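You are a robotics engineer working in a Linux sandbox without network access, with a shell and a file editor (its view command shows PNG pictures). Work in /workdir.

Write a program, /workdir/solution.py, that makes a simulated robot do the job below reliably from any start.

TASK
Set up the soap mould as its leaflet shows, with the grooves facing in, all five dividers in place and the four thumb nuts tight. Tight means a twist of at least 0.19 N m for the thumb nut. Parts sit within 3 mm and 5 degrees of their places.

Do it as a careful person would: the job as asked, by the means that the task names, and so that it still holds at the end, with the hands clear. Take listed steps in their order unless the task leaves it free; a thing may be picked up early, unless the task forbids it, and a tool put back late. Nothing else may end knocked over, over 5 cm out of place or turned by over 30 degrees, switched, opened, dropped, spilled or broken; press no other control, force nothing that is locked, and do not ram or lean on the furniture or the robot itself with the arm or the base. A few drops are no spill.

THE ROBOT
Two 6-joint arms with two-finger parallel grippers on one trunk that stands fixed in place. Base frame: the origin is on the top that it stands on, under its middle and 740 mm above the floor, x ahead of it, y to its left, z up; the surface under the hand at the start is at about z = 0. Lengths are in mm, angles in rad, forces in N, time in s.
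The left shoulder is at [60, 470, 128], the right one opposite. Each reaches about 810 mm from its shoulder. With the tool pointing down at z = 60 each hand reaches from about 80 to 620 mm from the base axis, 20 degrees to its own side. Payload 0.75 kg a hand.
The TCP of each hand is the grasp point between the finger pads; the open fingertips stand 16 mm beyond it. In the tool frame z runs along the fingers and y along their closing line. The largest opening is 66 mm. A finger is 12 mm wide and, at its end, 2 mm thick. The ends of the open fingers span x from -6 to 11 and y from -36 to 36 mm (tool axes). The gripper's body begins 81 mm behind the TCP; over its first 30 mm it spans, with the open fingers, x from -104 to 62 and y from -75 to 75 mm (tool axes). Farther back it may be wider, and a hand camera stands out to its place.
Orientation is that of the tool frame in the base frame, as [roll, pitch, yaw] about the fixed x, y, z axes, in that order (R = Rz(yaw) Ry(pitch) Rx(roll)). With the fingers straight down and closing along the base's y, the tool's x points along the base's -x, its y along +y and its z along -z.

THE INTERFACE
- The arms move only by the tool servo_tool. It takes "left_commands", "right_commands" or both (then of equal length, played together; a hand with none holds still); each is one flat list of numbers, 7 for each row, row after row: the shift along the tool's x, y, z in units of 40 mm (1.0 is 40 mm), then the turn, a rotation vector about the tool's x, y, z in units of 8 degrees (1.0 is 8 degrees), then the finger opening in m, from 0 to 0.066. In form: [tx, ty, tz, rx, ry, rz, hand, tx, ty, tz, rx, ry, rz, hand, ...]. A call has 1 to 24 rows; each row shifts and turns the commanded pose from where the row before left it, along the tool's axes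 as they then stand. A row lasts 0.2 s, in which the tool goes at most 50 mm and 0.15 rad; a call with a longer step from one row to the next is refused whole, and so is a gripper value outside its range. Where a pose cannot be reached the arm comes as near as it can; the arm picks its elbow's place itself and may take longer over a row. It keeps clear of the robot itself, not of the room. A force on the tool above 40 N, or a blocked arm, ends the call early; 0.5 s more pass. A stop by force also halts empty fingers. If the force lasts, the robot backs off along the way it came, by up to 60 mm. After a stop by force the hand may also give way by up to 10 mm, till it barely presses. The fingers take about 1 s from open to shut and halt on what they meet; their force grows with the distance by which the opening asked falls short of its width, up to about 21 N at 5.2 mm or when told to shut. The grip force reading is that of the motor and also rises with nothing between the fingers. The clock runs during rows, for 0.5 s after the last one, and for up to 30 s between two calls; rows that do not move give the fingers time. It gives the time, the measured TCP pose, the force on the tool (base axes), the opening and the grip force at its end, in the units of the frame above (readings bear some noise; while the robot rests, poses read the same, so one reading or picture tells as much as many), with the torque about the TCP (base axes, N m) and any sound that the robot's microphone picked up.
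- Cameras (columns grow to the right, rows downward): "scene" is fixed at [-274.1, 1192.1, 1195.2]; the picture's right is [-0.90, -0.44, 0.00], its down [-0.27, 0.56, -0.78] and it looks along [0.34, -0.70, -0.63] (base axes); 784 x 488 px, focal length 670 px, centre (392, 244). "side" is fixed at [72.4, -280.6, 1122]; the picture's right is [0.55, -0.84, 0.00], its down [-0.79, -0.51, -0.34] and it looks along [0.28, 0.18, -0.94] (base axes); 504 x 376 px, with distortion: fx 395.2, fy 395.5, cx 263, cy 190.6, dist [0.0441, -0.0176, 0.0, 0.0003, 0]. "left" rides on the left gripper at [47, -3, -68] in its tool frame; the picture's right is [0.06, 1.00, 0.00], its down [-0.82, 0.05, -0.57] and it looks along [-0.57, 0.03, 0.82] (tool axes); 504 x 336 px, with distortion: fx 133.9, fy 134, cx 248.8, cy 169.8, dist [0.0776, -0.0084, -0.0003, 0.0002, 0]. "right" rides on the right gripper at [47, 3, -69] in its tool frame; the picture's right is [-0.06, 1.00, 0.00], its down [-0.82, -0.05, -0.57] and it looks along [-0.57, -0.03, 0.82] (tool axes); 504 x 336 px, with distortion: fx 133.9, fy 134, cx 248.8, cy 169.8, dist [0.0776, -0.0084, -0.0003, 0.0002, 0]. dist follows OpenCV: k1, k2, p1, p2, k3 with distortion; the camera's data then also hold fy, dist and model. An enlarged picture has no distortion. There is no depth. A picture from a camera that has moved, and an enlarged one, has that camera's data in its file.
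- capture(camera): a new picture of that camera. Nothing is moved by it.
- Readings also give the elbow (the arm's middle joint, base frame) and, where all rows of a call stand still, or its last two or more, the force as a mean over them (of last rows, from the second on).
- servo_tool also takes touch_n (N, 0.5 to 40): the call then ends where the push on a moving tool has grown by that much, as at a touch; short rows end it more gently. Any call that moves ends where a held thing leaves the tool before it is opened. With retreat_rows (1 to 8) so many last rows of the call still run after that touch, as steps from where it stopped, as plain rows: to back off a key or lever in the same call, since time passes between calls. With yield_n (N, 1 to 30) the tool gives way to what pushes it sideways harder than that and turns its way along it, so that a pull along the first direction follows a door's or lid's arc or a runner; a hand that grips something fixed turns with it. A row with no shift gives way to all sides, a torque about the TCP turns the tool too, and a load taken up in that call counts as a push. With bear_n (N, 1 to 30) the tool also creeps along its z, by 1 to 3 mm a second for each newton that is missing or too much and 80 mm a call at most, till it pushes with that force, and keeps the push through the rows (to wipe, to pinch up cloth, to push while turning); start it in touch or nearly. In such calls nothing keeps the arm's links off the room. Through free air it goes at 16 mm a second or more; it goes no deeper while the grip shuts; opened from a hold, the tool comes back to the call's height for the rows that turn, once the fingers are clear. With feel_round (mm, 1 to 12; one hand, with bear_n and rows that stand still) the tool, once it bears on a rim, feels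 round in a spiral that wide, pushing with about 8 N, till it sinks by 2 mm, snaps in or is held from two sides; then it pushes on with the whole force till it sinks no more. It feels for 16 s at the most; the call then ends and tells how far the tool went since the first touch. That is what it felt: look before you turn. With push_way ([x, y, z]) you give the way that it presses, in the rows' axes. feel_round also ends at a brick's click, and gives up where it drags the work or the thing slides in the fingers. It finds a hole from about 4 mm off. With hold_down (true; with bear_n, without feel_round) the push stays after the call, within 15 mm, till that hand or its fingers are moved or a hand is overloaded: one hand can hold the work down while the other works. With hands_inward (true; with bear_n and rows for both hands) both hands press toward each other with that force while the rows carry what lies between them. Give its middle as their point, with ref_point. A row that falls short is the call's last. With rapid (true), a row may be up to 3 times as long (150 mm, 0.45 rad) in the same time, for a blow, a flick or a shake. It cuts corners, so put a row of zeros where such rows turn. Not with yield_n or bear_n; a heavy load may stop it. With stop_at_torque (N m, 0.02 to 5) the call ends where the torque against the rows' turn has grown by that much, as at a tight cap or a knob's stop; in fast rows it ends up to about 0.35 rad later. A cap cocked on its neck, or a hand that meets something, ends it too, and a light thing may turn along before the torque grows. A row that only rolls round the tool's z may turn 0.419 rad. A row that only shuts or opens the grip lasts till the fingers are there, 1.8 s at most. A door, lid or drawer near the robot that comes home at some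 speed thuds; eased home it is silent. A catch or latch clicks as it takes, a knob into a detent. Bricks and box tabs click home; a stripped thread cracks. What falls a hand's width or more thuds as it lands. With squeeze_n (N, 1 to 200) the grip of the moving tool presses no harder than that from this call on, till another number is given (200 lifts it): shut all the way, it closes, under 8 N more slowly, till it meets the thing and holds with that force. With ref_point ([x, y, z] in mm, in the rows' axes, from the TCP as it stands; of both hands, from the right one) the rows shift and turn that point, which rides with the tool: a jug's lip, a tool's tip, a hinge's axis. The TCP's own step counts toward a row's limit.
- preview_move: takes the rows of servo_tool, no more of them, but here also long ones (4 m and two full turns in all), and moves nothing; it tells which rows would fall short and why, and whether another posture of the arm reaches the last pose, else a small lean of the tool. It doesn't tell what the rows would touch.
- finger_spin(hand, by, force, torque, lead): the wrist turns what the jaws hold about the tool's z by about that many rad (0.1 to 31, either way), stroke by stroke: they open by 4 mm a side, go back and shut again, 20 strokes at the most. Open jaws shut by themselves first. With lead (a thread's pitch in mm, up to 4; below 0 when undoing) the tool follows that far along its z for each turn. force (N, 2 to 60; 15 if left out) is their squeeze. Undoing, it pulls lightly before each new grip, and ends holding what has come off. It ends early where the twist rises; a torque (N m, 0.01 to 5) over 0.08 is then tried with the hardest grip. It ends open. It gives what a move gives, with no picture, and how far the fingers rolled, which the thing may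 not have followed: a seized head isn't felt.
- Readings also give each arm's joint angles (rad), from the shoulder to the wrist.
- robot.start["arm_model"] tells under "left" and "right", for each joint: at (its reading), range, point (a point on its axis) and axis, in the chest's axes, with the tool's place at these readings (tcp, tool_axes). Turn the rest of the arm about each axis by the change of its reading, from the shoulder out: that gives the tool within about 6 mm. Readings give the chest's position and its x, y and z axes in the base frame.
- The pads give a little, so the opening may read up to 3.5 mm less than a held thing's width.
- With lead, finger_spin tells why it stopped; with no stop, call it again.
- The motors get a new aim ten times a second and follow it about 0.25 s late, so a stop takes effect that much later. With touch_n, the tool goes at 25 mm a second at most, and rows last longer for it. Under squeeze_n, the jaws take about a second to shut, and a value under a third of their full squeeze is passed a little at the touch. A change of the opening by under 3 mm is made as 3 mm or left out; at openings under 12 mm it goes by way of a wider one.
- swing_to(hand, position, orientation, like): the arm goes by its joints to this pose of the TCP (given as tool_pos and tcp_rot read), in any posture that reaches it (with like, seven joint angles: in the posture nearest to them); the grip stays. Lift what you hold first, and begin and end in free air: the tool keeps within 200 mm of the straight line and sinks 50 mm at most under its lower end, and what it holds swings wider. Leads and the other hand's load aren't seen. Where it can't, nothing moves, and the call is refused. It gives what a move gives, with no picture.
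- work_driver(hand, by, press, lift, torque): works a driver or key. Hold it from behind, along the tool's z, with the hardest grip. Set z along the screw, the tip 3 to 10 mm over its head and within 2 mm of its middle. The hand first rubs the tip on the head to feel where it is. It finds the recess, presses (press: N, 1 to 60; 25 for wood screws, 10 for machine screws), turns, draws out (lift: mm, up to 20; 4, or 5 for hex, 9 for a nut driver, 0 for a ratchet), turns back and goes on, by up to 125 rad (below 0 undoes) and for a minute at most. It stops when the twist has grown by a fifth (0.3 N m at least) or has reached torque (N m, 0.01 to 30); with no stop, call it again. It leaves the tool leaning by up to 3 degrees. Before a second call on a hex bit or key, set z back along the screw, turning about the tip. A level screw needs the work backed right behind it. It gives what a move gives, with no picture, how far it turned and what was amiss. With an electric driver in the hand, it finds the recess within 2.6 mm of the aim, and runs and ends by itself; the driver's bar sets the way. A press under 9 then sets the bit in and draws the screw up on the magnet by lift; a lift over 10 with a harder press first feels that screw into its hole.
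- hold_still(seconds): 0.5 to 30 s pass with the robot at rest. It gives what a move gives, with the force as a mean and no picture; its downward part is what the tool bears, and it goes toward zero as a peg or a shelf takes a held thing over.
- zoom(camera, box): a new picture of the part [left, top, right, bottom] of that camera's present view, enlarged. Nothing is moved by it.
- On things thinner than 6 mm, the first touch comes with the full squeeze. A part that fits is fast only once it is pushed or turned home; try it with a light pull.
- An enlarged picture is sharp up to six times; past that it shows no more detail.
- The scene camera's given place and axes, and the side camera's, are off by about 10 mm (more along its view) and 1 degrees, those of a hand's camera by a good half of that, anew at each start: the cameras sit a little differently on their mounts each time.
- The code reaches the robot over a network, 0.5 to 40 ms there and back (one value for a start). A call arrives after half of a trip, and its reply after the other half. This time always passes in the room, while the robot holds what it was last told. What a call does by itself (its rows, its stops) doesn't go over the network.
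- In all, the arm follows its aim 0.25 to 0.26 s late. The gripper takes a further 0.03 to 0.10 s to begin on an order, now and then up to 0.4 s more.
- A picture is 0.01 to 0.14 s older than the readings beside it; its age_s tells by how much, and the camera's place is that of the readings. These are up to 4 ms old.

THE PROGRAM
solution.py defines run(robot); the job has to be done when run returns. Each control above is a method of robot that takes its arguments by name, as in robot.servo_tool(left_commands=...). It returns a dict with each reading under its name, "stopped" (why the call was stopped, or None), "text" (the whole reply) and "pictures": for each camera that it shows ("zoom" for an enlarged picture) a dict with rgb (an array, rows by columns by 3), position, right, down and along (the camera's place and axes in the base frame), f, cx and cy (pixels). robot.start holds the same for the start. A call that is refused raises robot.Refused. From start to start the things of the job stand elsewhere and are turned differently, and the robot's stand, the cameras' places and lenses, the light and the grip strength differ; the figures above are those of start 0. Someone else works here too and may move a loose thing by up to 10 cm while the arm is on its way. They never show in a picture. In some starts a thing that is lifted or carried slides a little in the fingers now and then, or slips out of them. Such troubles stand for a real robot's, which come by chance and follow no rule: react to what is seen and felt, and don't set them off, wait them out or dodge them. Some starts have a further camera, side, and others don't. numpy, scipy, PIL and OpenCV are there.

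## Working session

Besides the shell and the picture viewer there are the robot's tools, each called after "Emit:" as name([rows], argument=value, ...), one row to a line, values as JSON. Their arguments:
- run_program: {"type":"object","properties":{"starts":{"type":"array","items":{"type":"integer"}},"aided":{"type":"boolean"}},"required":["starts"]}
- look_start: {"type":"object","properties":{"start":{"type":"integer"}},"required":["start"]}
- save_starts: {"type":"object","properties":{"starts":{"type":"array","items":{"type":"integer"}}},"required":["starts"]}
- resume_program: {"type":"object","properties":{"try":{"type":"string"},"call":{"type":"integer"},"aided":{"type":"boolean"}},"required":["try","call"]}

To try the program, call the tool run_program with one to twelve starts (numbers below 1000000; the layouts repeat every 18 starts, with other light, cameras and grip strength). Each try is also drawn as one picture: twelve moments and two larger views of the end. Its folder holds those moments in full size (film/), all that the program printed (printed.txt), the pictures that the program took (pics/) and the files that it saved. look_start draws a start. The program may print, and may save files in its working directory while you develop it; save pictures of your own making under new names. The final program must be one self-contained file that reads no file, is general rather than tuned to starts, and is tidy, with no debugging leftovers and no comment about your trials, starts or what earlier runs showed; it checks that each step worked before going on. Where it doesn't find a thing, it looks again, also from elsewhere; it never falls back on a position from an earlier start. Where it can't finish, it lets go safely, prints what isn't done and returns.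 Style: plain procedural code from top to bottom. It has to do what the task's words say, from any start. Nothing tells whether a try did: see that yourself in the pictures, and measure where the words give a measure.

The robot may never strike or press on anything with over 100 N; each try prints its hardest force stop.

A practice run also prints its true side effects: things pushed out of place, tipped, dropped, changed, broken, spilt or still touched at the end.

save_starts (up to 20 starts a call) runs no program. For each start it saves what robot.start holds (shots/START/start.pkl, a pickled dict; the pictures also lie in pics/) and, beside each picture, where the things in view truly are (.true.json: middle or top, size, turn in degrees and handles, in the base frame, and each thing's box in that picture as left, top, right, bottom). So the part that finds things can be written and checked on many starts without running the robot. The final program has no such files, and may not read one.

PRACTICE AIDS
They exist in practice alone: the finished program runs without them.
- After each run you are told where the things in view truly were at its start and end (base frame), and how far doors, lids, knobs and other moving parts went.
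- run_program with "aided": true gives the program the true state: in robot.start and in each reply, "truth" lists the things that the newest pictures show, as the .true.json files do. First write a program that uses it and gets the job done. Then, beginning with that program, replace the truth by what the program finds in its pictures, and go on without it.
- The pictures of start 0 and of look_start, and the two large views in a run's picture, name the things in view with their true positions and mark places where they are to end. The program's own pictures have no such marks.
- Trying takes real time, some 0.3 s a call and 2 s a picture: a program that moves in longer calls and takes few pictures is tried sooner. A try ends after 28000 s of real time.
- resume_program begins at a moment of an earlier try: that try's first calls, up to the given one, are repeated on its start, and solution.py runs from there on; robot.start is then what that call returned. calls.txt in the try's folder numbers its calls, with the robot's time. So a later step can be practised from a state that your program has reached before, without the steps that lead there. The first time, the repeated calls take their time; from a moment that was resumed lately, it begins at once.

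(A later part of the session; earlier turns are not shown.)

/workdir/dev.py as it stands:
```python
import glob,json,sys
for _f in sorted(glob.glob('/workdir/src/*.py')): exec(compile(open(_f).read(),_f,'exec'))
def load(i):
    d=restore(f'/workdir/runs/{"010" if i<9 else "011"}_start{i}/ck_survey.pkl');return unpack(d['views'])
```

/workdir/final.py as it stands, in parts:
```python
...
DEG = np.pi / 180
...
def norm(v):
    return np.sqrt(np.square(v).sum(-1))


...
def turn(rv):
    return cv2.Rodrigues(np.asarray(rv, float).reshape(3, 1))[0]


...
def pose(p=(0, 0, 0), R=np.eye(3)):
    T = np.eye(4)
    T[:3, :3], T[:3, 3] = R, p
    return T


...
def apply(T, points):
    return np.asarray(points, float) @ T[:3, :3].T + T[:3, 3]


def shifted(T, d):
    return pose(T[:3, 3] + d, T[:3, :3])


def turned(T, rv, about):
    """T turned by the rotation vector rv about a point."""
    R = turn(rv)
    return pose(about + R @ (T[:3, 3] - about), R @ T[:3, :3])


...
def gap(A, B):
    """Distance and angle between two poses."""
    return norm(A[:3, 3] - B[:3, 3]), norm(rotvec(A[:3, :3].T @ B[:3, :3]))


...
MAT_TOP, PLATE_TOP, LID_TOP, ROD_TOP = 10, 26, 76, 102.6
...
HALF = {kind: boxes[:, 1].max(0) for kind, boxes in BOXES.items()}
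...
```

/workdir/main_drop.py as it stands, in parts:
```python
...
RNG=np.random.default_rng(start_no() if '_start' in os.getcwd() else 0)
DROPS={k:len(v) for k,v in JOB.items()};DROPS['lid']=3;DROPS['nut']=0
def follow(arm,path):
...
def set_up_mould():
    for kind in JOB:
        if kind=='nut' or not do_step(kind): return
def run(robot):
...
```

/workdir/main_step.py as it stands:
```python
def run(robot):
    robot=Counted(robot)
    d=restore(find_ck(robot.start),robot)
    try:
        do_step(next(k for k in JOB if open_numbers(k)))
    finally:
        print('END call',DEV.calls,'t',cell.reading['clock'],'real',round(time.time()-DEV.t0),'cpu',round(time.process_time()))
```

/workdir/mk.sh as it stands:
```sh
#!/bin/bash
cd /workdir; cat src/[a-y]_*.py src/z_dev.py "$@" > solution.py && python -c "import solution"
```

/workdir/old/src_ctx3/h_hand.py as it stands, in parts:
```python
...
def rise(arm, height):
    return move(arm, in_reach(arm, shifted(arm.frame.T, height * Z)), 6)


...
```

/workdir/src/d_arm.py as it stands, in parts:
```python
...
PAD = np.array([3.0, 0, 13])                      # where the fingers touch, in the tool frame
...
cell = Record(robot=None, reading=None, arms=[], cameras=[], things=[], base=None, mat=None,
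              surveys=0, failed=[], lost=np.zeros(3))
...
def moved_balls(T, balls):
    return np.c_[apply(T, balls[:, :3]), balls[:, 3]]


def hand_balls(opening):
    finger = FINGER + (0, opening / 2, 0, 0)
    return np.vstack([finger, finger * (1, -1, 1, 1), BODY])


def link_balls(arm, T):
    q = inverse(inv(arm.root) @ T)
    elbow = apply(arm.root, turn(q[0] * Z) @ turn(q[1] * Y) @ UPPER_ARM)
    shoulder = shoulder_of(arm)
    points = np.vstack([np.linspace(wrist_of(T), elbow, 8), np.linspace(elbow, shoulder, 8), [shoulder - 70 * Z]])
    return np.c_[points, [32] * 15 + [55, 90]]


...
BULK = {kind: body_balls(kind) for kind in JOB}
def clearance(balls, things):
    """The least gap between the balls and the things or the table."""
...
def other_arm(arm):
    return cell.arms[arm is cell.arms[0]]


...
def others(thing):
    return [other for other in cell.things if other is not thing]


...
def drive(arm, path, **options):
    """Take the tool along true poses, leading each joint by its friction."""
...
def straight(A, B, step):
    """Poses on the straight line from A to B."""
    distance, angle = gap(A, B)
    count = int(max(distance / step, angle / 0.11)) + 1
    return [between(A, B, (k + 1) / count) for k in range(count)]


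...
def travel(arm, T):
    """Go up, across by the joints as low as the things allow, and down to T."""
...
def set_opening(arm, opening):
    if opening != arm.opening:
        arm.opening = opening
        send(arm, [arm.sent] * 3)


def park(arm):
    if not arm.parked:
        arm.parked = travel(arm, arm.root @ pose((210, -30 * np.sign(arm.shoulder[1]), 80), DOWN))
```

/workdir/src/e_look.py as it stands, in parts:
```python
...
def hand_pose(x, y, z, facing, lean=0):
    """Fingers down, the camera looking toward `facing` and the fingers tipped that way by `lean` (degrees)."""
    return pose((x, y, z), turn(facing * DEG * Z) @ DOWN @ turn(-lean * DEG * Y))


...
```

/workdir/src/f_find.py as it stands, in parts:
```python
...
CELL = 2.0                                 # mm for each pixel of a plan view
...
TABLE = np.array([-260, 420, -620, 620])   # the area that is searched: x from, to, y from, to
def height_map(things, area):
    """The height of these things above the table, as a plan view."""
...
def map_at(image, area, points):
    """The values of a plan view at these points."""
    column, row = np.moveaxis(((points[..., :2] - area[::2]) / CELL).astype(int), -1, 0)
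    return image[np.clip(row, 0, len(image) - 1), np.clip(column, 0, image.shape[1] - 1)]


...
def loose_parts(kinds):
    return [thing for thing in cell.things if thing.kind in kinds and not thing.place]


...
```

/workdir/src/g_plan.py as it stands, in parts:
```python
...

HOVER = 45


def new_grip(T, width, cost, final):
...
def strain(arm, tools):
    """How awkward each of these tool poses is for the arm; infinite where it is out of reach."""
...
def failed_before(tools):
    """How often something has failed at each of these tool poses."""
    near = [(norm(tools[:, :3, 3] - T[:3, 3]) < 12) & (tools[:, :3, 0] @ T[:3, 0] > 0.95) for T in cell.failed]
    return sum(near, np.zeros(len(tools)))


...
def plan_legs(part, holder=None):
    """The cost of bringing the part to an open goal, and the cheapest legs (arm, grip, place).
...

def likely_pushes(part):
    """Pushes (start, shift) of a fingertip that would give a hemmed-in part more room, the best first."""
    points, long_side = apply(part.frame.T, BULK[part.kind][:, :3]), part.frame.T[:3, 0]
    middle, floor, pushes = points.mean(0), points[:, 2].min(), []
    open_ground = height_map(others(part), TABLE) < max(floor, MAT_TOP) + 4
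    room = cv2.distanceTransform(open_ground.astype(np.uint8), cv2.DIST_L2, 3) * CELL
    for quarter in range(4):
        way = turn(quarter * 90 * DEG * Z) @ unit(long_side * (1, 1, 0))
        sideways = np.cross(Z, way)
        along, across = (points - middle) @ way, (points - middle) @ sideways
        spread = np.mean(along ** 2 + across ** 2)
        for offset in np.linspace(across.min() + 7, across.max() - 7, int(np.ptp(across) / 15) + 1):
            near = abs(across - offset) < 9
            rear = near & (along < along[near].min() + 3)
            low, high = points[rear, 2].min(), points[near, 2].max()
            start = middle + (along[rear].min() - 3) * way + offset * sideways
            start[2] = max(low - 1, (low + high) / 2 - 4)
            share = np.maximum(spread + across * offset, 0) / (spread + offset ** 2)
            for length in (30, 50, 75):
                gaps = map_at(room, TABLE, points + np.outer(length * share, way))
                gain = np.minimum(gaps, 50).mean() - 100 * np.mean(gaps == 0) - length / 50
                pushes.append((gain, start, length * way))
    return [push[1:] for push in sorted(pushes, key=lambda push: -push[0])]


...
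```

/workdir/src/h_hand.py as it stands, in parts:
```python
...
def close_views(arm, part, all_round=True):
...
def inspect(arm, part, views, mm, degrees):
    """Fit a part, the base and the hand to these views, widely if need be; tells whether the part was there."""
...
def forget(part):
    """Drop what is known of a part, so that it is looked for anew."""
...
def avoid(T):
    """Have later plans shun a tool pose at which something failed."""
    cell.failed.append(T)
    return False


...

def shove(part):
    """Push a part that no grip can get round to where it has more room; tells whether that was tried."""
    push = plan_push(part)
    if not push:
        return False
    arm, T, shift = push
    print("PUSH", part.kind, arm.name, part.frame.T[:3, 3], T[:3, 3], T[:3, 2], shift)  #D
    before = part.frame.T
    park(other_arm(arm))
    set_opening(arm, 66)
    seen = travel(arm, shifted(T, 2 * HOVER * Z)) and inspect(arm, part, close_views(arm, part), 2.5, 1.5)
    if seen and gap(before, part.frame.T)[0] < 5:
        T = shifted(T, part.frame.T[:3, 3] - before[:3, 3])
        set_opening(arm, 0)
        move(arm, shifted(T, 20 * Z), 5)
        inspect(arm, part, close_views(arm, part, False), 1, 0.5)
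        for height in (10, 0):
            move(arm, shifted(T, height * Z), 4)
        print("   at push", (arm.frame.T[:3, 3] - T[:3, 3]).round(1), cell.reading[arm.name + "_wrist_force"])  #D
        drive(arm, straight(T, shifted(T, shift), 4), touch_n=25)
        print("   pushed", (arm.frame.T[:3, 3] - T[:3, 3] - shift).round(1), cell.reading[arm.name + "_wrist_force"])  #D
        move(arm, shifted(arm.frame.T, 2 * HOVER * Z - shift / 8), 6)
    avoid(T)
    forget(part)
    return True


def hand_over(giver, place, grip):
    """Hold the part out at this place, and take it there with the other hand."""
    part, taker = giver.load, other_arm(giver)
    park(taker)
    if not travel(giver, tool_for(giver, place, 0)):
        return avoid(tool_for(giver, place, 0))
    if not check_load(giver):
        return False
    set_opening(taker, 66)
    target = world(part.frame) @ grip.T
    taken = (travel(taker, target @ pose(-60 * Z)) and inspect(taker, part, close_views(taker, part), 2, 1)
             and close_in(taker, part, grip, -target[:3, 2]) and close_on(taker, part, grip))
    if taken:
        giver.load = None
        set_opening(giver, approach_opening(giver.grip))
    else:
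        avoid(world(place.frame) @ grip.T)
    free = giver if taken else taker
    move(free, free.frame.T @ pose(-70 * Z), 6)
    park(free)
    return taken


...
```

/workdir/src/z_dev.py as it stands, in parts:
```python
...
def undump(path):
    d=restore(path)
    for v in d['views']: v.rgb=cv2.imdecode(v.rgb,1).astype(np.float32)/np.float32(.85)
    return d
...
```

```bash
cd /workdir; grep -E "PUSH|push|RESULT|PLAN|CARRY|STOPPED|LOST|left [0-9]|END|fallen" runs/035_start1009/log.txt | cut -c1-200; cat /tmp/b0.txt /tmp/b1.txt | sort | awk '$0 !~ / [0-9]?[0-9]s ok/ || $0 ~ / [3-9][0-9]s ok/' | cut -c1-190 | grep "^8"; cat /tmp/b0.txt /tmp/b1.txt | grep -c " ok"; cat /tmp/f0.txt /tmp/f1.txt
```

```text
PUSH long wall left [117.    -3.01  17.6 ] [117.53 125.78  29.43] [-0.   -0.41 -0.91] [ -0.12 -30.     0.  ]
   at push [ 1.3  0.2 12.4] [-8.2, 9.4, 17.6]
   pushed [16.8 10.3 12.4] [-15.1, 19.1, 22.9]
   LOST long wall
PUSH long wall right [122.62 -22.04  17.96] [ 115.44 -150.64   29.79] [ 0.02  0.41 -0.91] [ 1.67 29.95  0.  ]
   at push [ 2.4  0.4 11.2] [-3.7, -4.7, 17.7]
   pushed [ 15.1 -11.5  11.5] [-13.3, -17.9, 23.1]
   LOST long wall
PUSH long wall left [127.71  -4.88  17.62] [115.87 107.54  29.25] [-0.   -0.41 -0.91] [ -0.34 -30.     0.  ]
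   at push [ 1.6  0.  11.7] [-3.2, 5.7, 17.3]
   pushed [15.  10.4 12.1] [-12.8, 19.5, 21.6]
   LOST long wall
PUSH long wall right [136.12 -23.9   17.52] [ 120.81 -135.91   29.25] [ 0.01  0.41 -0.91] [ 0.6  29.99  0.  ]
   at push [ 1.7  0.  10.9] [-1.4, -3.0, 15.4]
   pushed [ 15.4 -11.7  11.3] [-12.6, -17.8, 20.8]
   LOST long wall
PLAN long wall [144.76  -6.43  17.63] 9.6 l[x-27 l90]>air(-40,4,150 y-45 t45) r[x14 l8]>goal(-75,-0,47 y-90 t0)
CARRY long wall 8.0 l[x-26 l90]>air(-40,4,150 y-90 t45) r[x14 l8]>goal(-74,0,47 y-90 t0)
CARRY long wall 0.2 r[x14 l8]>goal(-76,-0,47 y-90 t0)
   left 0.7 0.1 truth [-74.   1.  47.] y-90 t0 est-truth [-1.6  0.3 -0.4] y-89.9 t0.3
END call 642 t 833.2 real 801 cpu 70
81/0311 long wall 186s ok 0.44 
81/0676 short wall 132s ok 0.49 
81/1043 long divider 118s ok 0.44 
81/1626 short divider 70s ok 0.40 
81/1991 bar 198s ok 0.52 0.35 
63
== 0 34s lw:0.42 sw:0.25 ld:0.37 sd:0.44 ll:0.39 bb:0.45 nn:0.40
== 1 33s lw:0.48 sw:0.47 ld:0.39 sd:0.46 ll:0.50 bb:0.56 nn:0.23 BAD nut [262. 373.  11.] t46: d2.4 yaw0 tilt-18 m0.23
== 2 31s lw:0.44 sw:0.40 ld:0.37 sd:0.45 ll:0.52 bb:0.55 nn:0.31 BAD nut [263. 395.  10.] t18: d4.5 yaw0 tilt146 m0.32 BAD nut [265. 267.  13.] t90: d5.9 yaw0 tilt-8 m0.31
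== 3 38s lw:0.48 sw:0.37 ld:0.35 sd:0.52 ll:0.38 bb:0.50 nn:0.39
== 4 34s lw:0.45 sw:0.41 ld:0.34 sd:0.47 ll:0.52 bb:0.53 nn:0.39
== 5 34s lw:0.43 sw:0.47 ld:0.32 sd:0.51 ll:0.40 bb:0.58 nn:0.28
== 9 31s lw:0.46 sw:0.43 ld:0.35 sd:0.49 ll:0.53 bb:0.54 nn:0.39
== 10 30s lw:0.46 sw:0.47 ld:0.32 sd:0.42 ll:0.58 bb:0.44 nn:0.35 BAD nut [146. 457.  13.] t90: d4.5 yaw0 tilt-8 m0.35
== 11 32s lw:0.46 sw:0.51 ld:0.34 sd:0.39 ll:0.49 bb:0.52 nn:0.37
== 12 31s lw:0.46 sw:0.45 ld:0.36 sd:0.44 ll:0.44 bb:0.52 nn:0.31
== 13 34s lw:0.49 sw:0.46 ld:0.35 sd:0.38 ll:0.40 bb:0.50 nn:0.32 BAD bar [112. 295.  16.] t0: d0.3 yaw0 tilt5 m0.50
== 14 30s lw:0.47 sw:0.49 ld:0.32 sd:0.44 ll:0.47 bb:0.49 nn:0.31 BAD nut [268. 404.  13.] t90: d5.9 yaw0 tilt-5 m0.31
== 15 32s lw:0.51 sw:0.34 ld:0.39 sd:0.46 ll:0.50 bb:0.39 nn:0.39
== 16 31s lw:0.47 sw:0.44 ld:0.39 sd:0.51 ll:0.46 bb:0.47 nn:0.38
== 17 31s lw:0.47 sw:0.35 ld:0.35 sd:0.49 ll:0.48 bb:0.53 nn:0.35
```

```bash
cd /workdir && cp src/g_plan.py old/g_plan_push.py && cp src/h_hand.py old/h_hand_push.py && python - <<'EOF'
def rep(a,b):
    global s
    assert s.count(a)==1,(s.count(a),a)
    s=s.replace(a,b)
s=open('src/g_plan.py').read()
s=s[:s.index("def likely_pushes(")]+'''def roomy_shifts(part):
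    """Shifts along the ground that would give a hemmed-in part more room, the best first."""
    points = apply(part.frame.T, BULK[part.kind][:, :3])
    open_ground = height_map(others(part), TABLE) < max(points[:, 2].min(), MAT_TOP) + 4
    room = cv2.distanceTransform(open_ground.astype(np.uint8), cv2.DIST_L2, 3) * CELL

    def worth(shift):
        gaps = np.array([map_at(room, TABLE, points + share * shift) for share in (0.3, 0.6, 1)])
        return np.minimum(gaps[-1], 45).mean() - 100 * np.mean(gaps == 0) - norm(shift) / 20
    shifts = [length * turn(heading * DEG * Z)[0] for length in (30, 50) for heading in range(0, 360, 15)]
    return sorted(shifts, key=worth, reverse=True)


def plan_drag(part):
    """The arm, the pose of its shut fingers on top of a hemmed-in part, and the shift to drag that part by; or None."""
    P, leans = part.frame.T, [0 * X] + [0.4 * turn(heading * DEG * Z)[0] for heading in range(0, 360, 45)]
    top = P[:3, 3] + (HALF[part.kind] / (abs(P[2, :3]) + 1e-6)).min() * Z
    for shift, along in product(roomy_shifts(part)[:12], np.array([0, -0.3, 0.3]) * HALF[part.kind][0]):
        tip = top + along * P[:3, 0]
        tools = np.array([turned(hand_pose(*tip, facing) @ pose((-PAD[0], 0, -16)), lean, tip)
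                          for facing, lean in product(range(0, 360, 45), leans)])
        stations = [[shifted(T, d) for T in tools] for d in (HOVER * Z, 0 * Z, shift)]
        costs = np.array([strain(arm, np.array(stations)).max(0) + failed_before(tools) for arm in cell.arms])
        for a, k in sorted(zip(*np.nonzero(costs < 1)), key=lambda choice: costs[choice]):
            balls = np.vstack([moved_balls(tools[k], hand_balls(0)), link_balls(cell.arms[a], tools[k])[:6]])
            if all(clearance(balls + (*d, 0), others(part)) > 1.5 for d in (0 * Z, 25 * Z, shift / 2, shift)):
                return cell.arms[a], tools[k], shift
    return None
'''
open('src/g_plan.py','w').write(s)
s=open('src/h_hand.py').read()
a=s.index("def shove(");b=s.index("def hand_over(")
s=s[:a]+'''def drag_clear(part):
    """Drag a part that no grip can get round to where it has room, fingertips on top; tells whether that was tried."""
    drag = plan_drag(part)
    if not drag:
        return False
    arm, T, shift = drag
    print("PUSH", part.kind, arm.name, part.frame.T[:3, 3], T[:3, 3], T[:3, 2], shift)  #D
    before = part.frame.T
    park(other_arm(arm))
    set_opening(arm, 66)
    seen = travel(arm, shifted(T, HOVER * Z)) and inspect(arm, part, close_views(arm, part), 2.5, 1.5)
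    if seen and gap(before, part.frame.T)[0] < 5:
        set_opening(arm, 0)
        pressed = shifted(T, part.frame.T[:3, 3] - before[:3, 3] - PRESS * Z)
        drive(arm, straight(arm.frame.T, pressed, 4))  #D
        print("   at push", (arm.frame.T[:3, 3] - T[:3, 3]).round(1), cell.reading[arm.name + "_wrist_force"])  #D
        drive(arm, straight(pressed, shifted(pressed, shift), 3))
        print("   pushed", (arm.frame.T[:3, 3] - T[:3, 3] - shift).round(1), cell.reading[arm.name + "_wrist_force"])  #D
        rise(arm, HOVER)
    avoid(T)
    forget(part)
    return True


'''+s[b:]
s=s.replace("        drive(arm, straight(arm.frame.T, pressed, 4))  #D\n","        drive(arm, straight(arm.frame.T, pressed, 4))\n")
open('src/h_hand.py','w').write(s)
s=open('src/g_plan.py').read()
rep("HOVER = 45\n","HOVER = 45\nPRESS = 7       # how far below a part's top the soft arm is aimed to drag it\n")
open('src/g_plan.py','w').write(s)
s=open('src/i_main.py').read()
rep("shove(part)","drag_clear(part)")
open('src/i_main.py','w').write(s)
EOF
cat > v/p2.py <<'EOF'
import sys,glob
exec(open('dev.py').read())
for s in sys.argv[1:]:
    f=sorted(glob.glob(f'runs/034_start{s}/s/*.pkl'))[-1]
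    d=undump(f);kind=d['kind'];views=d['views']
    for part in loose_parts([kind]):
        t=time.time();p=plan_drag(part)
        print('==',s,kind,part.frame.T[:3,3].round(),round(time.time()-t,1))
        if p:
            arm,T,shift=p;tip=apply(T,(3,0,16))
            part.frame.T=shifted(part.frame.T,shift*.8)
            print('   ',arm.name,'tip',tip.round(1),'z',T[:3,2],'y',T[:3,1],'shift',shift.round(),'then',plan_legs(part)[0])
EOF
python v/p2.py 1003 1009 1014 1015 80 83 99991; ./mk.sh main_step.py
```

```text
== 1003 bar [115.  22.  17.] 0.0
    left tip [114.9  22.4  22.6] z [ 0.   -0.39 -0.92] y [-0.   -0.92  0.39] shift [50.  0.  0.] then 0.4626173374486039
== 1009 long wall [117.  -3.  18.] 0.0
    right tip [117.   -3.   25.6] z [ 0.    0.39 -0.92] y [-0.   -0.92 -0.39] shift [50.  0.  0.] then 8.18665696856722
== 1014 bar [ 73. 147.  16.] 0.0
    left tip [ 73.2 146.5  21.9] z [ 0.  0. -1.] y [-1.  0.  0.] shift [-25.  43.   0.] then 0.20379462754409916
== 1015 short wall [ -22. -149.   28.] 0.0
    right tip [ -22.3 -148.7   37.5] z [ 0.  0. -1.] y [0. 1. 0.] shift [  0. -50.   0.] then inf
== 80 short wall [  32. -263.   23.] 0.0
    right tip [  31.7 -263.1   31.7] z [ 0.  0. -1.] y [0. 1. 0.] shift [-13.  48.   0.] then 11.233576371518742
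== 83 long wall [128.  -7.  17.] 0.0
    left tip [127.9  -6.9  25. ] z [ 0.28 -0.28 -0.92] y [ 0.04  0.96 -0.28] shift [50.  0.  0.] then 8.31100869628273
== 99991 long divider [117. -64.  12.] 0.0
    right tip [116.7 -64.   14.1] z [ 0.  0. -1.] y [-0. -1.  0.] shift [50.  0.  0.] then 8.268038581009852
```

Emit:
resume_program(try="034_start1009", call=322, aided=true)

```text
start 1009: the program ran to its end; ended at 605 s after 150 calls; force stops 0; side effects: none; picture: runs/036_start1009/film.png
truly, at the start (base frame, mm): long mould wall middle [460.0, -5.0, 30.0], turned -90.0 degrees; short mould wall middle [303.0, -183.0, 35.0], turned -180.0 degrees; long divider middle [460.0, -305.0, 26.0], turned -90.0 degrees; clamp bar middle [425.0, 290.0, 16.0], turned -90.0 degrees; long mould wall middle [518.0, -5.0, 30.0], turned 90.0 degrees; short mould wall middle [303.0, -233.0, 35.0], turned 0.0 degrees; long divider middle [518.0, -305.0, 26.0], turned -90.0 degrees; clamp bar middle [475.0, 290.0, 16.0], turned -90.0 degrees; short divider middle [310.0, -295.0, 26.0], turned 0.0 degrees; short divider middle [310.0, -347.0, 26.0], turned 0.0 degrees; short divider middle [310.0, -399.0, 26.0], turned 0.0 degrees; mould lid middle [218.0, 261.0, 32.0], turned 81.0 degrees; thumb nut middle [379.0, 396.0, 18.0], turned -141.0 degrees; thumb nut middle [575.0, 368.0, 11.0], turned -16.0 degrees; thumb nut middle [520.0, 323.0, 18.0], turned 71.0 degrees; thumb nut middle [518.0, 188.0, 18.0], turned -109.0 degrees
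truly, at the end (base frame, mm): long mould wall middle [239.0, -6.0, 47.0], turned -90.0 degrees; short mould wall middle [303.0, -183.0, 35.0], turned -180.0 degrees; long divider middle [460.0, -305.0, 26.0], turned -90.0 degrees; clamp bar middle [425.0, 290.0, 16.0], turned -90.0 degrees; long mould wall middle [389.0, -4.0, 47.0], turned 90.0 degrees; short mould wall middle [303.0, -233.0, 35.0], turned 0.0 degrees; long divider middle [518.0, -305.0, 26.0], turned -90.0 degrees; clamp bar middle [475.0, 290.0, 16.0], turned -90.0 degrees; short divider middle [310.0, -295.0, 26.0], turned 0.0 degrees; short divider middle [310.0, -347.0, 26.0], turned 0.0 degrees; short divider middle [310.0, -399.0, 26.0], turned 0.0 degrees; mould lid middle [218.0, 261.0, 32.0], turned 81.0 degrees; thumb nut middle [379.0, 396.0, 18.0], turned -141.0 degrees; thumb nut middle [575.0, 368.0, 11.0], turned -16.0 degrees; thumb nut middle [520.0, 323.0, 18.0], turned 71.0 degrees; thumb nut middle [518.0, 188.0, 18.0], turned -109.0 degrees
```

```bash
cd /workdir; grep -E "PUSH|push|RESULT|PLAN|CARRY|STOPPED|LOST|left [0-9]|END|fallen" runs/036_start1009/log.txt | cut -c1-200; cat /tmp/b0.txt /tmp/b1.txt | grep -v " ok"; tail -n 3 /tmp/f0.txt
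```

```text
PUSH long wall right [117.    -3.01  17.6 ] [114.    -9.24  40.34] [ 0.    0.39 -0.92] [50.  0.  0.]
   at push [ 0.4  1.5 -3. ] [5.2, 3.0, 10.1]
   pushed [-8.7  6.2 -2.9] [-13.8, -11.8, 4.7]
   LOST long wall
PLAN long wall [143.01   1.31  17.84] 12.1 r[x27 l90]>air(-40,4,150 y180 t45) l[x-14 l16]>goal(-75,-0,47 y-90 t0)
CARRY long wall 8.1 r[x26 l90]>air(-40,4,150 y135 t45) l[x-14 l8]>goal(-75,0,47 y-90 t0)
CARRY long wall 0.3 l[x-14 l8]>goal(-76,0,47 y-90 t0)
   left 1.3 -0.0 truth [-74.  -1.  47.] y-90 t0 est-truth [-1.3  0.9 -0.3] y-90.0 t0.4
END call 472 t 604.9 real 252 cpu 24
1003/0905 long divider 120s BAD [26. -0. 41.] t10 m0.44 | [23.  0. 43.] y-90.0 t0 
99991/0671 long divider 125s BAD [-21.  -8.  43.] t10 m0.52 | [-24.   1.  43.] y-90.0 t0 
== 6 35s lw:0.49 sw:0.51 ld:0.32 sd:0.51 ll:0.59 bb:0.54 nn:0.32
== 7 35s lw:0.42 sw:0.47 ld:0.30 sd:0.49 ll:0.42 bb:0.55 nn:0.35
== 8 31s lw:0.49 sw:0.48 ld:0.41 sd:0.38 ll:0.55 bb:0.54 nn:0.40
```

```bash
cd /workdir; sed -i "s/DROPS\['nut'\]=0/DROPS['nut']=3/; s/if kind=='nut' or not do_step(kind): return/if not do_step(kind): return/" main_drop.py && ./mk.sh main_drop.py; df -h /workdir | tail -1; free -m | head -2
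```

```text
/dev/vda        252G   24G   58G  29% /
               total        used        free      shared  buff/cache   available
Mem:            3984         448        3193          13         638        3535
```

Emit:
run_program(starts=[80,81,82,83,1003,1009,1014,1015,99991], aided=true)

```text
start 80: the program ran to its end; ended at 4997 s after 3950 calls; force stops 0; side effects: none; picture: runs/037_start80/film.png
truly, at the start (base frame, mm): long mould wall middle [460.0, -5.0, 30.0], turned -90.0 degrees; short mould wall middle [303.0, -183.0, 35.0], turned 180.0 degrees; long divider middle [460.0, -305.0, 26.0], turned -90.0 degrees; clamp bar middle [425.0, 290.0, 16.0], turned -90.0 degrees; long mould wall middle [496.0, -15.0, 30.0], turned 89.0 degrees; short mould wall middle [342.0, -255.0, 35.0], turned 2.0 degrees; long divider middle [518.0, -305.0, 26.0], turned -90.0 degrees; clamp bar middle [475.0, 290.0, 16.0], turned -90.0 degrees; short divider middle [310.0, -295.0, 26.0], turned 0.0 degrees; short divider middle [310.0, -347.0, 26.0], turned 0.0 degrees; short divider middle [310.0, -399.0, 26.0], turned 0.0 degrees; mould lid middle [259.0, 317.0, 32.0], turned -131.0 degrees; thumb nut middle [564.0, 459.0, 8.0], turned -106.0 degrees; thumb nut middle [563.0, 316.0, 18.0], turned 3.0 degrees; thumb nut middle [530.0, 260.0, 18.0], turned -90.0 degrees; thumb nut middle [538.0, 114.0, 18.0], turned -176.0 degrees
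truly, at the end (base frame, mm): long mould wall middle [232.0, -4.0, 47.0], turned -90.0 degrees; short mould wall middle [307.0, 110.0, 52.0], turned -180.0 degrees; long divider middle [332.0, -3.0, 43.0], turned -90.0 degrees; clamp bar middle [232.0, -3.0, 83.0], turned 90.0 degrees; long mould wall middle [384.0, -3.0, 47.0], turned 90.0 degrees; short mould wall middle [309.0, -118.0, 52.0], turned 0.0 degrees; long divider middle [286.0, -5.0, 43.0], turned -90.0 degrees; clamp bar middle [383.0, -3.0, 83.0], turned -90.0 degrees; short divider middle [310.0, -58.0, 43.0], turned 0.0 degrees; short divider middle [308.0, 50.0, 43.0], turned -180.0 degrees; short divider middle [309.0, -4.0, 43.0], turned 0.0 degrees; mould lid middle [310.0, -4.0, 83.0], turned -90.0 degrees; thumb nut middle [234.0, -117.0, 97.0], turned 123.0 degrees; thumb nut middle [382.0, 112.0, 97.0], turned 107.0 degrees; thumb nut middle [232.0, 111.0, 97.0], turned -11.0 degrees; thumb nut middle [384.0, -116.0, 97.0], turned -103.0 degrees

start 81: the program ran to its end; ended at 3691 s after 2988 calls; force stops 0; side effects: none; picture: runs/037_start81/film.png
truly, at the start (base frame, mm): long mould wall middle [460.0, -105.0, 30.0], turned -90.0 degrees; short mould wall middle [303.0, -283.0, 35.0], turned -180.0 degrees; long divider middle [460.0, -405.0, 26.0], turned -90.0 degrees; clamp bar middle [425.0, 190.0, 16.0], turned -90.0 degrees; long mould wall middle [518.0, -105.0, 30.0], turned 90.0 degrees; short mould wall middle [211.0, -387.0, 35.0], turned -87.0 degrees; long divider middle [518.0, -405.0, 26.0], turned -90.0 degrees; clamp bar middle [475.0, 190.0, 16.0], turned -90.0 degrees; short divider middle [310.0, -395.0, 26.0], turned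 0.0 degrees; short divider middle [310.0, -447.0, 26.0], turned 0.0 degrees; short divider middle [310.0, -499.0, 26.0], turned 0.0 degrees; mould lid middle [237.0, 180.0, 32.0], turned 149.0 degrees; thumb nut middle [426.0, 345.0, 10.0], turned -22.0 degrees; thumb nut middle [557.0, 326.0, 18.0], turned 92.0 degrees; thumb nut middle [536.0, 265.0, 18.0], turned 14.0 degrees; thumb nut middle [532.0, 73.0, 18.0], turned 155.0 degrees
truly, at the end (base frame, mm): long mould wall middle [234.0, -102.0, 47.0], turned -92.0 degrees; short mould wall middle [312.0, 11.0, 52.0], turned 178.0 degrees; long divider middle [331.0, -105.0, 43.0], turned 88.0 degrees; clamp bar middle [385.0, -105.0, 83.0], turned 88.0 degrees; long mould wall middle [384.0, -107.0, 47.0], turned 88.0 degrees; short mould wall middle [305.0, -218.0, 52.0], turned -2.0 degrees; long divider middle [285.0, -103.0, 43.0], turned -92.0 degrees; clamp bar middle [234.0, -102.0, 83.0], turned -92.0 degrees; short divider middle [310.0, -50.0, 43.0], turned -2.0 degrees; short divider middle [309.0, -104.0, 43.0], turned -2.0 degrees; short divider middle [307.0, -158.0, 43.0], turned -2.0 degrees; mould lid middle [308.0, -103.0, 83.0], turned 88.0 degrees; thumb nut middle [388.0, 8.0, 97.0], turned -68.0 degrees; thumb nut middle [238.0, 13.0, 97.0], turned 124.0 degrees; thumb nut middle [231.0, -215.0, 97.0], turned 99.0 degrees; thumb nut middle [381.0, -220.0, 97.0], turned -72.0 degrees

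start 82: the program ran to its end; ended at 3769 s after 3004 calls; force stops 0; side effects: none; picture: runs/037_start82/film.png
truly, at the start (base frame, mm): long mould wall middle [460.0, -5.0, 30.0], turned -90.0 degrees; short mould wall middle [303.0, -183.0, 35.0], turned -180.0 degrees; long divider middle [460.0, -305.0, 26.0], turned -90.0 degrees; clamp bar middle [425.0, 290.0, 16.0], turned -90.0 degrees; long mould wall middle [518.0, -5.0, 30.0], turned 90.0 degrees; short mould wall middle [303.0, -233.0, 35.0], turned 0.0 degrees; long divider middle [518.0, -305.0, 26.0], turned -90.0 degrees; clamp bar middle [475.0, 290.0, 16.0], turned -90.0 degrees; short divider middle [310.0, -295.0, 26.0], turned 0.0 degrees; short divider middle [310.0, -347.0, 26.0], turned 0.0 degrees; short divider middle [310.0, -399.0, 26.0], turned 0.0 degrees; mould lid middle [254.0, 266.0, 32.0], turned 28.0 degrees; thumb nut middle [459.0, 452.0, 13.0], turned 2.0 degrees; thumb nut middle [545.0, 379.0, 18.0], turned -141.0 degrees; thumb nut middle [564.0, 258.0, 18.0], turned 78.0 degrees; thumb nut middle [543.0, 189.0, 18.0], turned 116.0 degrees
truly, at the end (base frame, mm): long mould wall middle [234.0, -5.0, 47.0], turned -91.0 degrees; short mould wall middle [308.0, -121.0, 53.0], turned -1.0 degrees; long divider middle [287.0, -6.0, 43.0], turned -91.0 degrees; clamp bar middle [154.0, -12.0, 8.0], turned 89.0 degrees; long mould wall middle [385.0, -7.0, 47.0], turned 89.0 degrees; short mould wall middle [311.0, 107.0, 53.0], turned 179.0 degrees; long divider middle [333.0, -6.0, 43.0], turned -91.0 degrees; clamp bar middle [385.0, -8.0, 83.0], turned 89.0 degrees; short divider middle [309.0, -60.0, 43.0], turned -1.0 degrees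; short divider middle [311.0, 48.0, 43.0], turned -1.0 degrees; short divider middle [310.0, -6.0, 43.0], turned -1.0 degrees; mould lid middle [310.0, -6.0, 83.0], turned 89.0 degrees; thumb nut middle [383.0, -121.0, 97.0], turned 109.0 degrees; thumb nut middle [237.0, 109.0, 97.0], turned 10.0 degrees; thumb nut middle [233.0, -119.0, 97.0], turned -97.0 degrees; thumb nut middle [387.0, 107.0, 97.0], turned 117.0 degrees

start 83: the program ran to its end; ended at 1262 s after 940 calls; force stops 0; side effects: none; picture: runs/037_start83/film.png
truly, at the start (base frame, mm): long mould wall middle [460.0, 45.0, 30.0], turned -90.0 degrees; short mould wall middle [303.0, -133.0, 35.0], turned -180.0 degrees; long divider middle [460.0, -255.0, 26.0], turned -90.0 degrees; clamp bar middle [425.0, 340.0, 16.0], turned -90.0 degrees; long mould wall middle [518.0, 45.0, 30.0], turned 90.0 degrees; short mould wall middle [351.0, -188.0, 35.0], turned 6.0 degrees; long divider middle [518.0, -255.0, 26.0], turned -90.0 degrees; clamp bar middle [475.0, 340.0, 16.0], turned -90.0 degrees; short divider middle [310.0, -245.0, 26.0], turned 0.0 degrees; short divider middle [310.0, -297.0, 26.0], turned 0.0 degrees; short divider middle [310.0, -349.0, 26.0], turned 0.0 degrees; mould lid middle [276.0, 371.0, 32.0], turned -18.0 degrees; thumb nut middle [576.0, 323.0, 10.0], turned 179.0 degrees; thumb nut middle [530.0, 370.0, 18.0], turned -90.0 degrees; thumb nut middle [551.0, 460.0, 18.0], turned -151.0 degrees; thumb nut middle [530.0, 250.0, 18.0], turned -90.0 degrees
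truly, at the end (base frame, mm): long mould wall middle [444.0, 35.0, 18.0], turned -85.0 degrees; short mould wall middle [303.0, -133.0, 35.0], turned -180.0 degrees; long divider middle [460.0, -255.0, 26.0], turned -90.0 degrees; clamp bar middle [425.0, 340.0, 16.0], turned -90.0 degrees; long mould wall middle [388.0, 44.0, 47.0], turned 90.0 degrees; short mould wall middle [351.0, -188.0, 35.0], turned 6.0 degrees; long divider middle [518.0, -255.0, 26.0], turned -90.0 degrees; clamp bar middle [475.0, 340.0, 16.0], turned -90.0 degrees; short divider middle [310.0, -245.0, 26.0], turned 0.0 degrees; short divider middle [310.0, -297.0, 26.0], turned 0.0 degrees; short divider middle [310.0, -349.0, 26.0], turned 0.0 degrees; mould lid middle [276.0, 371.0, 32.0], turned -18.0 degrees; thumb nut middle [576.0, 323.0, 10.0], turned 179.0 degrees; thumb nut middle [530.0, 370.0, 18.0], turned -90.0 degrees; thumb nut middle [551.0, 460.0, 18.0], turned -151.0 degrees; thumb nut middle [530.0, 250.0, 18.0], turned -90.0 degrees

start 1003: the program ran to its end; ended at 1897 s after 1592 calls; force stops 0; side effects: none; picture: runs/037_start1003/film.png
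truly, at the start (base frame, mm): long mould wall middle [465.0, -51.0, 30.0], turned 95.0 degrees; short mould wall middle [303.0, -183.0, 35.0], turned 180.0 degrees; long divider middle [460.0, -305.0, 26.0], turned -90.0 degrees; clamp bar middle [425.0, 290.0, 16.0], turned -90.0 degrees; long mould wall middle [518.0, -5.0, 30.0], turned 90.0 degrees; short mould wall middle [338.0, -249.0, 35.0], turned 7.0 degrees; long divider middle [518.0, -305.0, 26.0], turned -90.0 degrees; clamp bar middle [475.0, 290.0, 16.0], turned -90.0 degrees; short divider middle [310.0, -295.0, 26.0], turned 0.0 degrees; short divider middle [310.0, -347.0, 26.0], turned 0.0 degrees; short divider middle [310.0, -399.0, 26.0], turned 0.0 degrees; mould lid middle [269.0, 366.0, 32.0], turned 67.0 degrees; thumb nut middle [484.0, 444.0, 12.0], turned -6.0 degrees; thumb nut middle [441.0, 451.0, 11.0], turned -157.0 degrees; thumb nut middle [580.0, 353.0, 8.0], turned 146.0 degrees; thumb nut middle [530.0, 200.0, 18.0], turned -90.0 degrees
truly, at the end (base frame, mm): long mould wall middle [389.0, -4.0, 47.0], turned 90.0 degrees; short mould wall middle [329.0, -186.0, 29.0], turned 70.0 degrees; long divider middle [460.0, -305.0, 26.0], turned -90.0 degrees; clamp bar middle [425.0, 290.0, 16.0], turned -90.0 degrees; long mould wall middle [238.0, -4.0, 47.0], turned -90.0 degrees; short mould wall middle [314.0, -119.0, 70.0], turned 0.0 degrees; long divider middle [518.0, -305.0, 26.0], turned -90.0 degrees; clamp bar middle [475.0, 290.0, 16.0], turned -90.0 degrees; short divider middle [310.0, -295.0, 26.0], turned 0.0 degrees; short divider middle [310.0, -347.0, 26.0], turned 0.0 degrees; short divider middle [310.0, -399.0, 26.0], turned 0.0 degrees; mould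 lid middle [269.0, 366.0, 32.0], turned 67.0 degrees; thumb nut middle [484.0, 444.0, 12.0], turned -7.0 degrees; thumb nut middle [441.0, 451.0, 11.0], turned -157.0 degrees; thumb nut middle [580.0, 353.0, 8.0], turned 146.0 degrees; thumb nut middle [530.0, 200.0, 18.0], turned -90.0 degrees

start 1009: the program ran to its end; ended at 5129 s after 3844 calls; force stops 1, the hardest at 48 N; side effects: none; picture: runs/037_start1009/film.png
truly, at the start (base frame, mm): long mould wall middle [460.0, -5.0, 30.0], turned -90.0 degrees; short mould wall middle [303.0, -183.0, 35.0], turned -180.0 degrees; long divider middle [460.0, -305.0, 26.0], turned -90.0 degrees; clamp bar middle [425.0, 290.0, 16.0], turned -90.0 degrees; long mould wall middle [518.0, -5.0, 30.0], turned 90.0 degrees; short mould wall middle [303.0, -233.0, 35.0], turned 0.0 degrees; long divider middle [518.0, -305.0, 26.0], turned -90.0 degrees; clamp bar middle [475.0, 290.0, 16.0], turned -90.0 degrees; short divider middle [310.0, -295.0, 26.0], turned 0.0 degrees; short divider middle [310.0, -347.0, 26.0], turned 0.0 degrees; short divider middle [310.0, -399.0, 26.0], turned 0.0 degrees; mould lid middle [218.0, 261.0, 32.0], turned 81.0 degrees; thumb nut middle [379.0, 396.0, 18.0], turned -141.0 degrees; thumb nut middle [575.0, 368.0, 11.0], turned -16.0 degrees; thumb nut middle [520.0, 323.0, 18.0], turned 71.0 degrees; thumb nut middle [518.0, 188.0, 18.0], turned -109.0 degrees
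truly, at the end (base frame, mm): long mould wall middle [233.0, -9.0, 47.0], turned -90.0 degrees; short mould wall middle [309.0, 104.0, 52.0], turned 179.0 degrees; long divider middle [285.0, -9.0, 43.0], turned 90.0 degrees; clamp bar middle [382.0, -10.0, 83.0], turned -91.0 degrees; long mould wall middle [383.0, -11.0, 47.0], turned 89.0 degrees; short mould wall middle [306.0, -124.0, 52.0], turned 0.0 degrees; long divider middle [331.0, -10.0, 43.0], turned -90.0 degrees; clamp bar middle [233.0, -9.0, 83.0], turned 89.0 degrees; short divider middle [308.0, 44.0, 43.0], turned 0.0 degrees; short divider middle [307.0, -64.0, 43.0], turned 0.0 degrees; short divider middle [307.0, -10.0, 43.0], turned 0.0 degrees; mould lid middle [308.0, -11.0, 83.0], turned 90.0 degrees; thumb nut middle [234.0, 105.0, 97.0], turned -86.0 degrees; thumb nut middle [382.0, -125.0, 97.0], turned -153.0 degrees; thumb nut middle [232.0, -123.0, 97.0], turned -158.0 degrees; thumb nut middle [384.0, 103.0, 97.0], turned -168.0 degrees

start 1014: the program ran to its end; ended at 3808 s after 2880 calls; force stops 0; side effects: none; picture: runs/037_start1014/film.png
truly, at the start (base frame, mm): long mould wall middle [460.0, -5.0, 30.0], turned -90.0 degrees; short mould wall middle [303.0, -183.0, 35.0], turned -180.0 degrees; long divider middle [460.0, -305.0, 26.0], turned -90.0 degrees; clamp bar middle [425.0, 290.0, 16.0], turned -90.0 degrees; long mould wall middle [518.0, -5.0, 30.0], turned 90.0 degrees; short mould wall middle [303.0, -233.0, 35.0], turned 0.0 degrees; long divider middle [518.0, -305.0, 26.0], turned -90.0 degrees; clamp bar middle [475.0, 290.0, 16.0], turned -90.0 degrees; short divider middle [310.0, -295.0, 26.0], turned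 0.0 degrees; short divider middle [310.0, -347.0, 26.0], turned 0.0 degrees; short divider middle [310.0, -399.0, 26.0], turned 0.0 degrees; mould lid middle [218.0, 284.0, 32.0], turned 59.0 degrees; thumb nut middle [552.0, 444.0, 12.0], turned 38.0 degrees; thumb nut middle [532.0, 387.0, 18.0], turned 136.0 degrees; thumb nut middle [546.0, 282.0, 18.0], turned 20.0 degrees; thumb nut middle [546.0, 176.0, 18.0], turned -150.0 degrees
truly, at the end (base frame, mm): long mould wall middle [229.0, -6.0, 47.0], turned -91.0 degrees; short mould wall middle [301.0, -121.0, 52.0], turned -1.0 degrees; long divider middle [327.0, -7.0, 43.0], turned -91.0 degrees; clamp bar middle [229.0, -4.0, 83.0], turned 89.0 degrees; long mould wall middle [380.0, -8.0, 47.0], turned 89.0 degrees; short mould wall middle [306.0, 108.0, 52.0], turned 179.0 degrees; long divider middle [281.0, -6.0, 43.0], turned -91.0 degrees; clamp bar middle [380.0, -9.0, 83.0], turned -91.0 degrees; short divider middle [305.0, 47.0, 43.0], turned 179.0 degrees; short divider middle [303.0, -60.0, 43.0], turned -1.0 degrees; short divider middle [304.0, -6.0, 43.0], turned -1.0 degrees; mould lid middle [304.0, -6.0, 83.0], turned 89.0 degrees; thumb nut middle [231.0, 109.0, 97.0], turned -168.0 degrees; thumb nut middle [381.0, 106.0, 97.0], turned -166.0 degrees; thumb nut middle [227.0, -119.0, 97.0], turned 122.0 degrees; thumb nut middle [377.0, -122.0, 97.0], turned 139.0 degrees

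start 1015: the program ran to its end; ended at 4109 s after 3335 calls; force stops 11, the hardest at 53 N; side effects: none; picture: runs/037_start1015/film.png
truly, at the start (base frame, mm): long mould wall middle [460.0, -55.0, 30.0], turned -90.0 degrees; short mould wall middle [303.0, -233.0, 35.0], turned -180.0 degrees; long divider middle [460.0, -355.0, 26.0], turned -90.0 degrees; clamp bar middle [425.0, 240.0, 16.0], turned -90.0 degrees; long mould wall middle [536.0, -43.0, 30.0], turned 88.0 degrees; short mould wall middle [303.0, -283.0, 35.0], turned 0.0 degrees; long divider middle [518.0, -355.0, 26.0], turned -90.0 degrees; clamp bar middle [475.0, 240.0, 16.0], turned -90.0 degrees; short divider middle [310.0, -345.0, 26.0], turned 0.0 degrees; short divider middle [310.0, -397.0, 26.0], turned 0.0 degrees; short divider middle [310.0, -449.0, 26.0], turned 0.0 degrees; mould lid middle [262.0, 303.0, 32.0], turned -114.0 degrees; thumb nut middle [513.0, 292.0, 18.0], turned 26.0 degrees; thumb nut middle [302.0, 138.0, 18.0], turned 157.0 degrees; thumb nut middle [557.0, 201.0, 18.0], turned 100.0 degrees; thumb nut middle [530.0, 150.0, 18.0], turned -90.0 degrees
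truly, at the end (base frame, mm): long mould wall middle [235.0, -71.0, 47.0], turned -99.0 degrees; short mould wall middle [327.0, 31.0, 52.0], turned 171.0 degrees; long divider middle [332.0, -86.0, 43.0], turned -99.0 degrees; clamp bar middle [383.0, -94.0, 93.0], turned 81.0 degrees; long mould wall middle [384.0, -94.0, 47.0], turned 81.0 degrees; short mould wall middle [291.0, -196.0, 52.0], turned -9.0 degrees; long divider middle [287.0, -80.0, 43.0], turned -99.0 degrees; clamp bar middle [485.0, 241.0, 18.0], turned -90.0 degrees; short divider middle [301.0, -136.0, 43.0], turned 171.0 degrees; short divider middle [310.0, -83.0, 43.0], turned -9.0 degrees; short divider middle [318.0, -29.0, 43.0], turned 171.0 degrees; mould lid middle [310.0, -64.0, 93.0], turned 142.0 degrees; thumb nut middle [513.0, 292.0, 18.0], turned 26.0 degrees; thumb nut middle [302.0, 138.0, 18.0], turned 157.0 degrees; thumb nut middle [557.0, 201.0, 18.0], turned 100.0 degrees; thumb nut middle [530.0, 150.0, 18.0], turned -90.0 degrees

start 99991: the program ran to its end; ended at 4843 s after 3568 calls; force stops 0; side effects: none; picture: runs/037_start99991/film.png
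truly, at the start (base frame, mm): long mould wall middle [460.0, -5.0, 30.0], turned -90.0 degrees; short mould wall middle [303.0, -183.0, 35.0], turned -180.0 degrees; long divider middle [460.0, -305.0, 26.0], turned -90.0 degrees; clamp bar middle [425.0, 290.0, 16.0], turned -90.0 degrees; long mould wall middle [518.0, -5.0, 30.0], turned 90.0 degrees; short mould wall middle [303.0, -233.0, 35.0], turned 0.0 degrees; long divider middle [518.0, -305.0, 26.0], turned -90.0 degrees; clamp bar middle [475.0, 290.0, 16.0], turned -90.0 degrees; short divider middle [310.0, -295.0, 26.0], turned 0.0 degrees; short divider middle [310.0, -347.0, 26.0], turned 0.0 degrees; short divider middle [310.0, -399.0, 26.0], turned 0.0 degrees; mould lid middle [218.0, 261.0, 32.0], turned 81.0 degrees; thumb nut middle [379.0, 396.0, 18.0], turned -141.0 degrees; thumb nut middle [575.0, 368.0, 11.0], turned -16.0 degrees; thumb nut middle [520.0, 323.0, 18.0], turned 71.0 degrees; thumb nut middle [518.0, 188.0, 18.0], turned -109.0 degrees
truly, at the end (base frame, mm): long mould wall middle [236.0, -3.0, 47.0], turned -90.0 degrees; short mould wall middle [311.0, 111.0, 52.0], turned -180.0 degrees; long divider middle [335.0, -3.0, 43.0], turned -89.0 degrees; clamp bar middle [387.0, -4.0, 83.0], turned 90.0 degrees; long mould wall middle [387.0, -3.0, 47.0], turned 90.0 degrees; short mould wall middle [313.0, -118.0, 52.0], turned 0.0 degrees; long divider middle [289.0, -3.0, 43.0], turned -89.0 degrees; clamp bar middle [236.0, -4.0, 83.0], turned 90.0 degrees; short divider middle [311.0, 51.0, 43.0], turned 0.0 degrees; short divider middle [312.0, -3.0, 43.0], turned 0.0 degrees; short divider middle [312.0, -57.0, 43.0], turned 0.0 degrees; mould lid middle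 [310.0, -2.0, 83.0], turned 90.0 degrees; thumb nut middle [236.0, 110.0, 97.0], turned 17.0 degrees; thumb nut middle [237.0, -118.0, 97.0], turned 150.0 degrees; thumb nut middle [386.0, 111.0, 97.0], turned -169.0 degrees; thumb nut middle [387.0, -117.0, 97.0], turned 28.0 degrees
```

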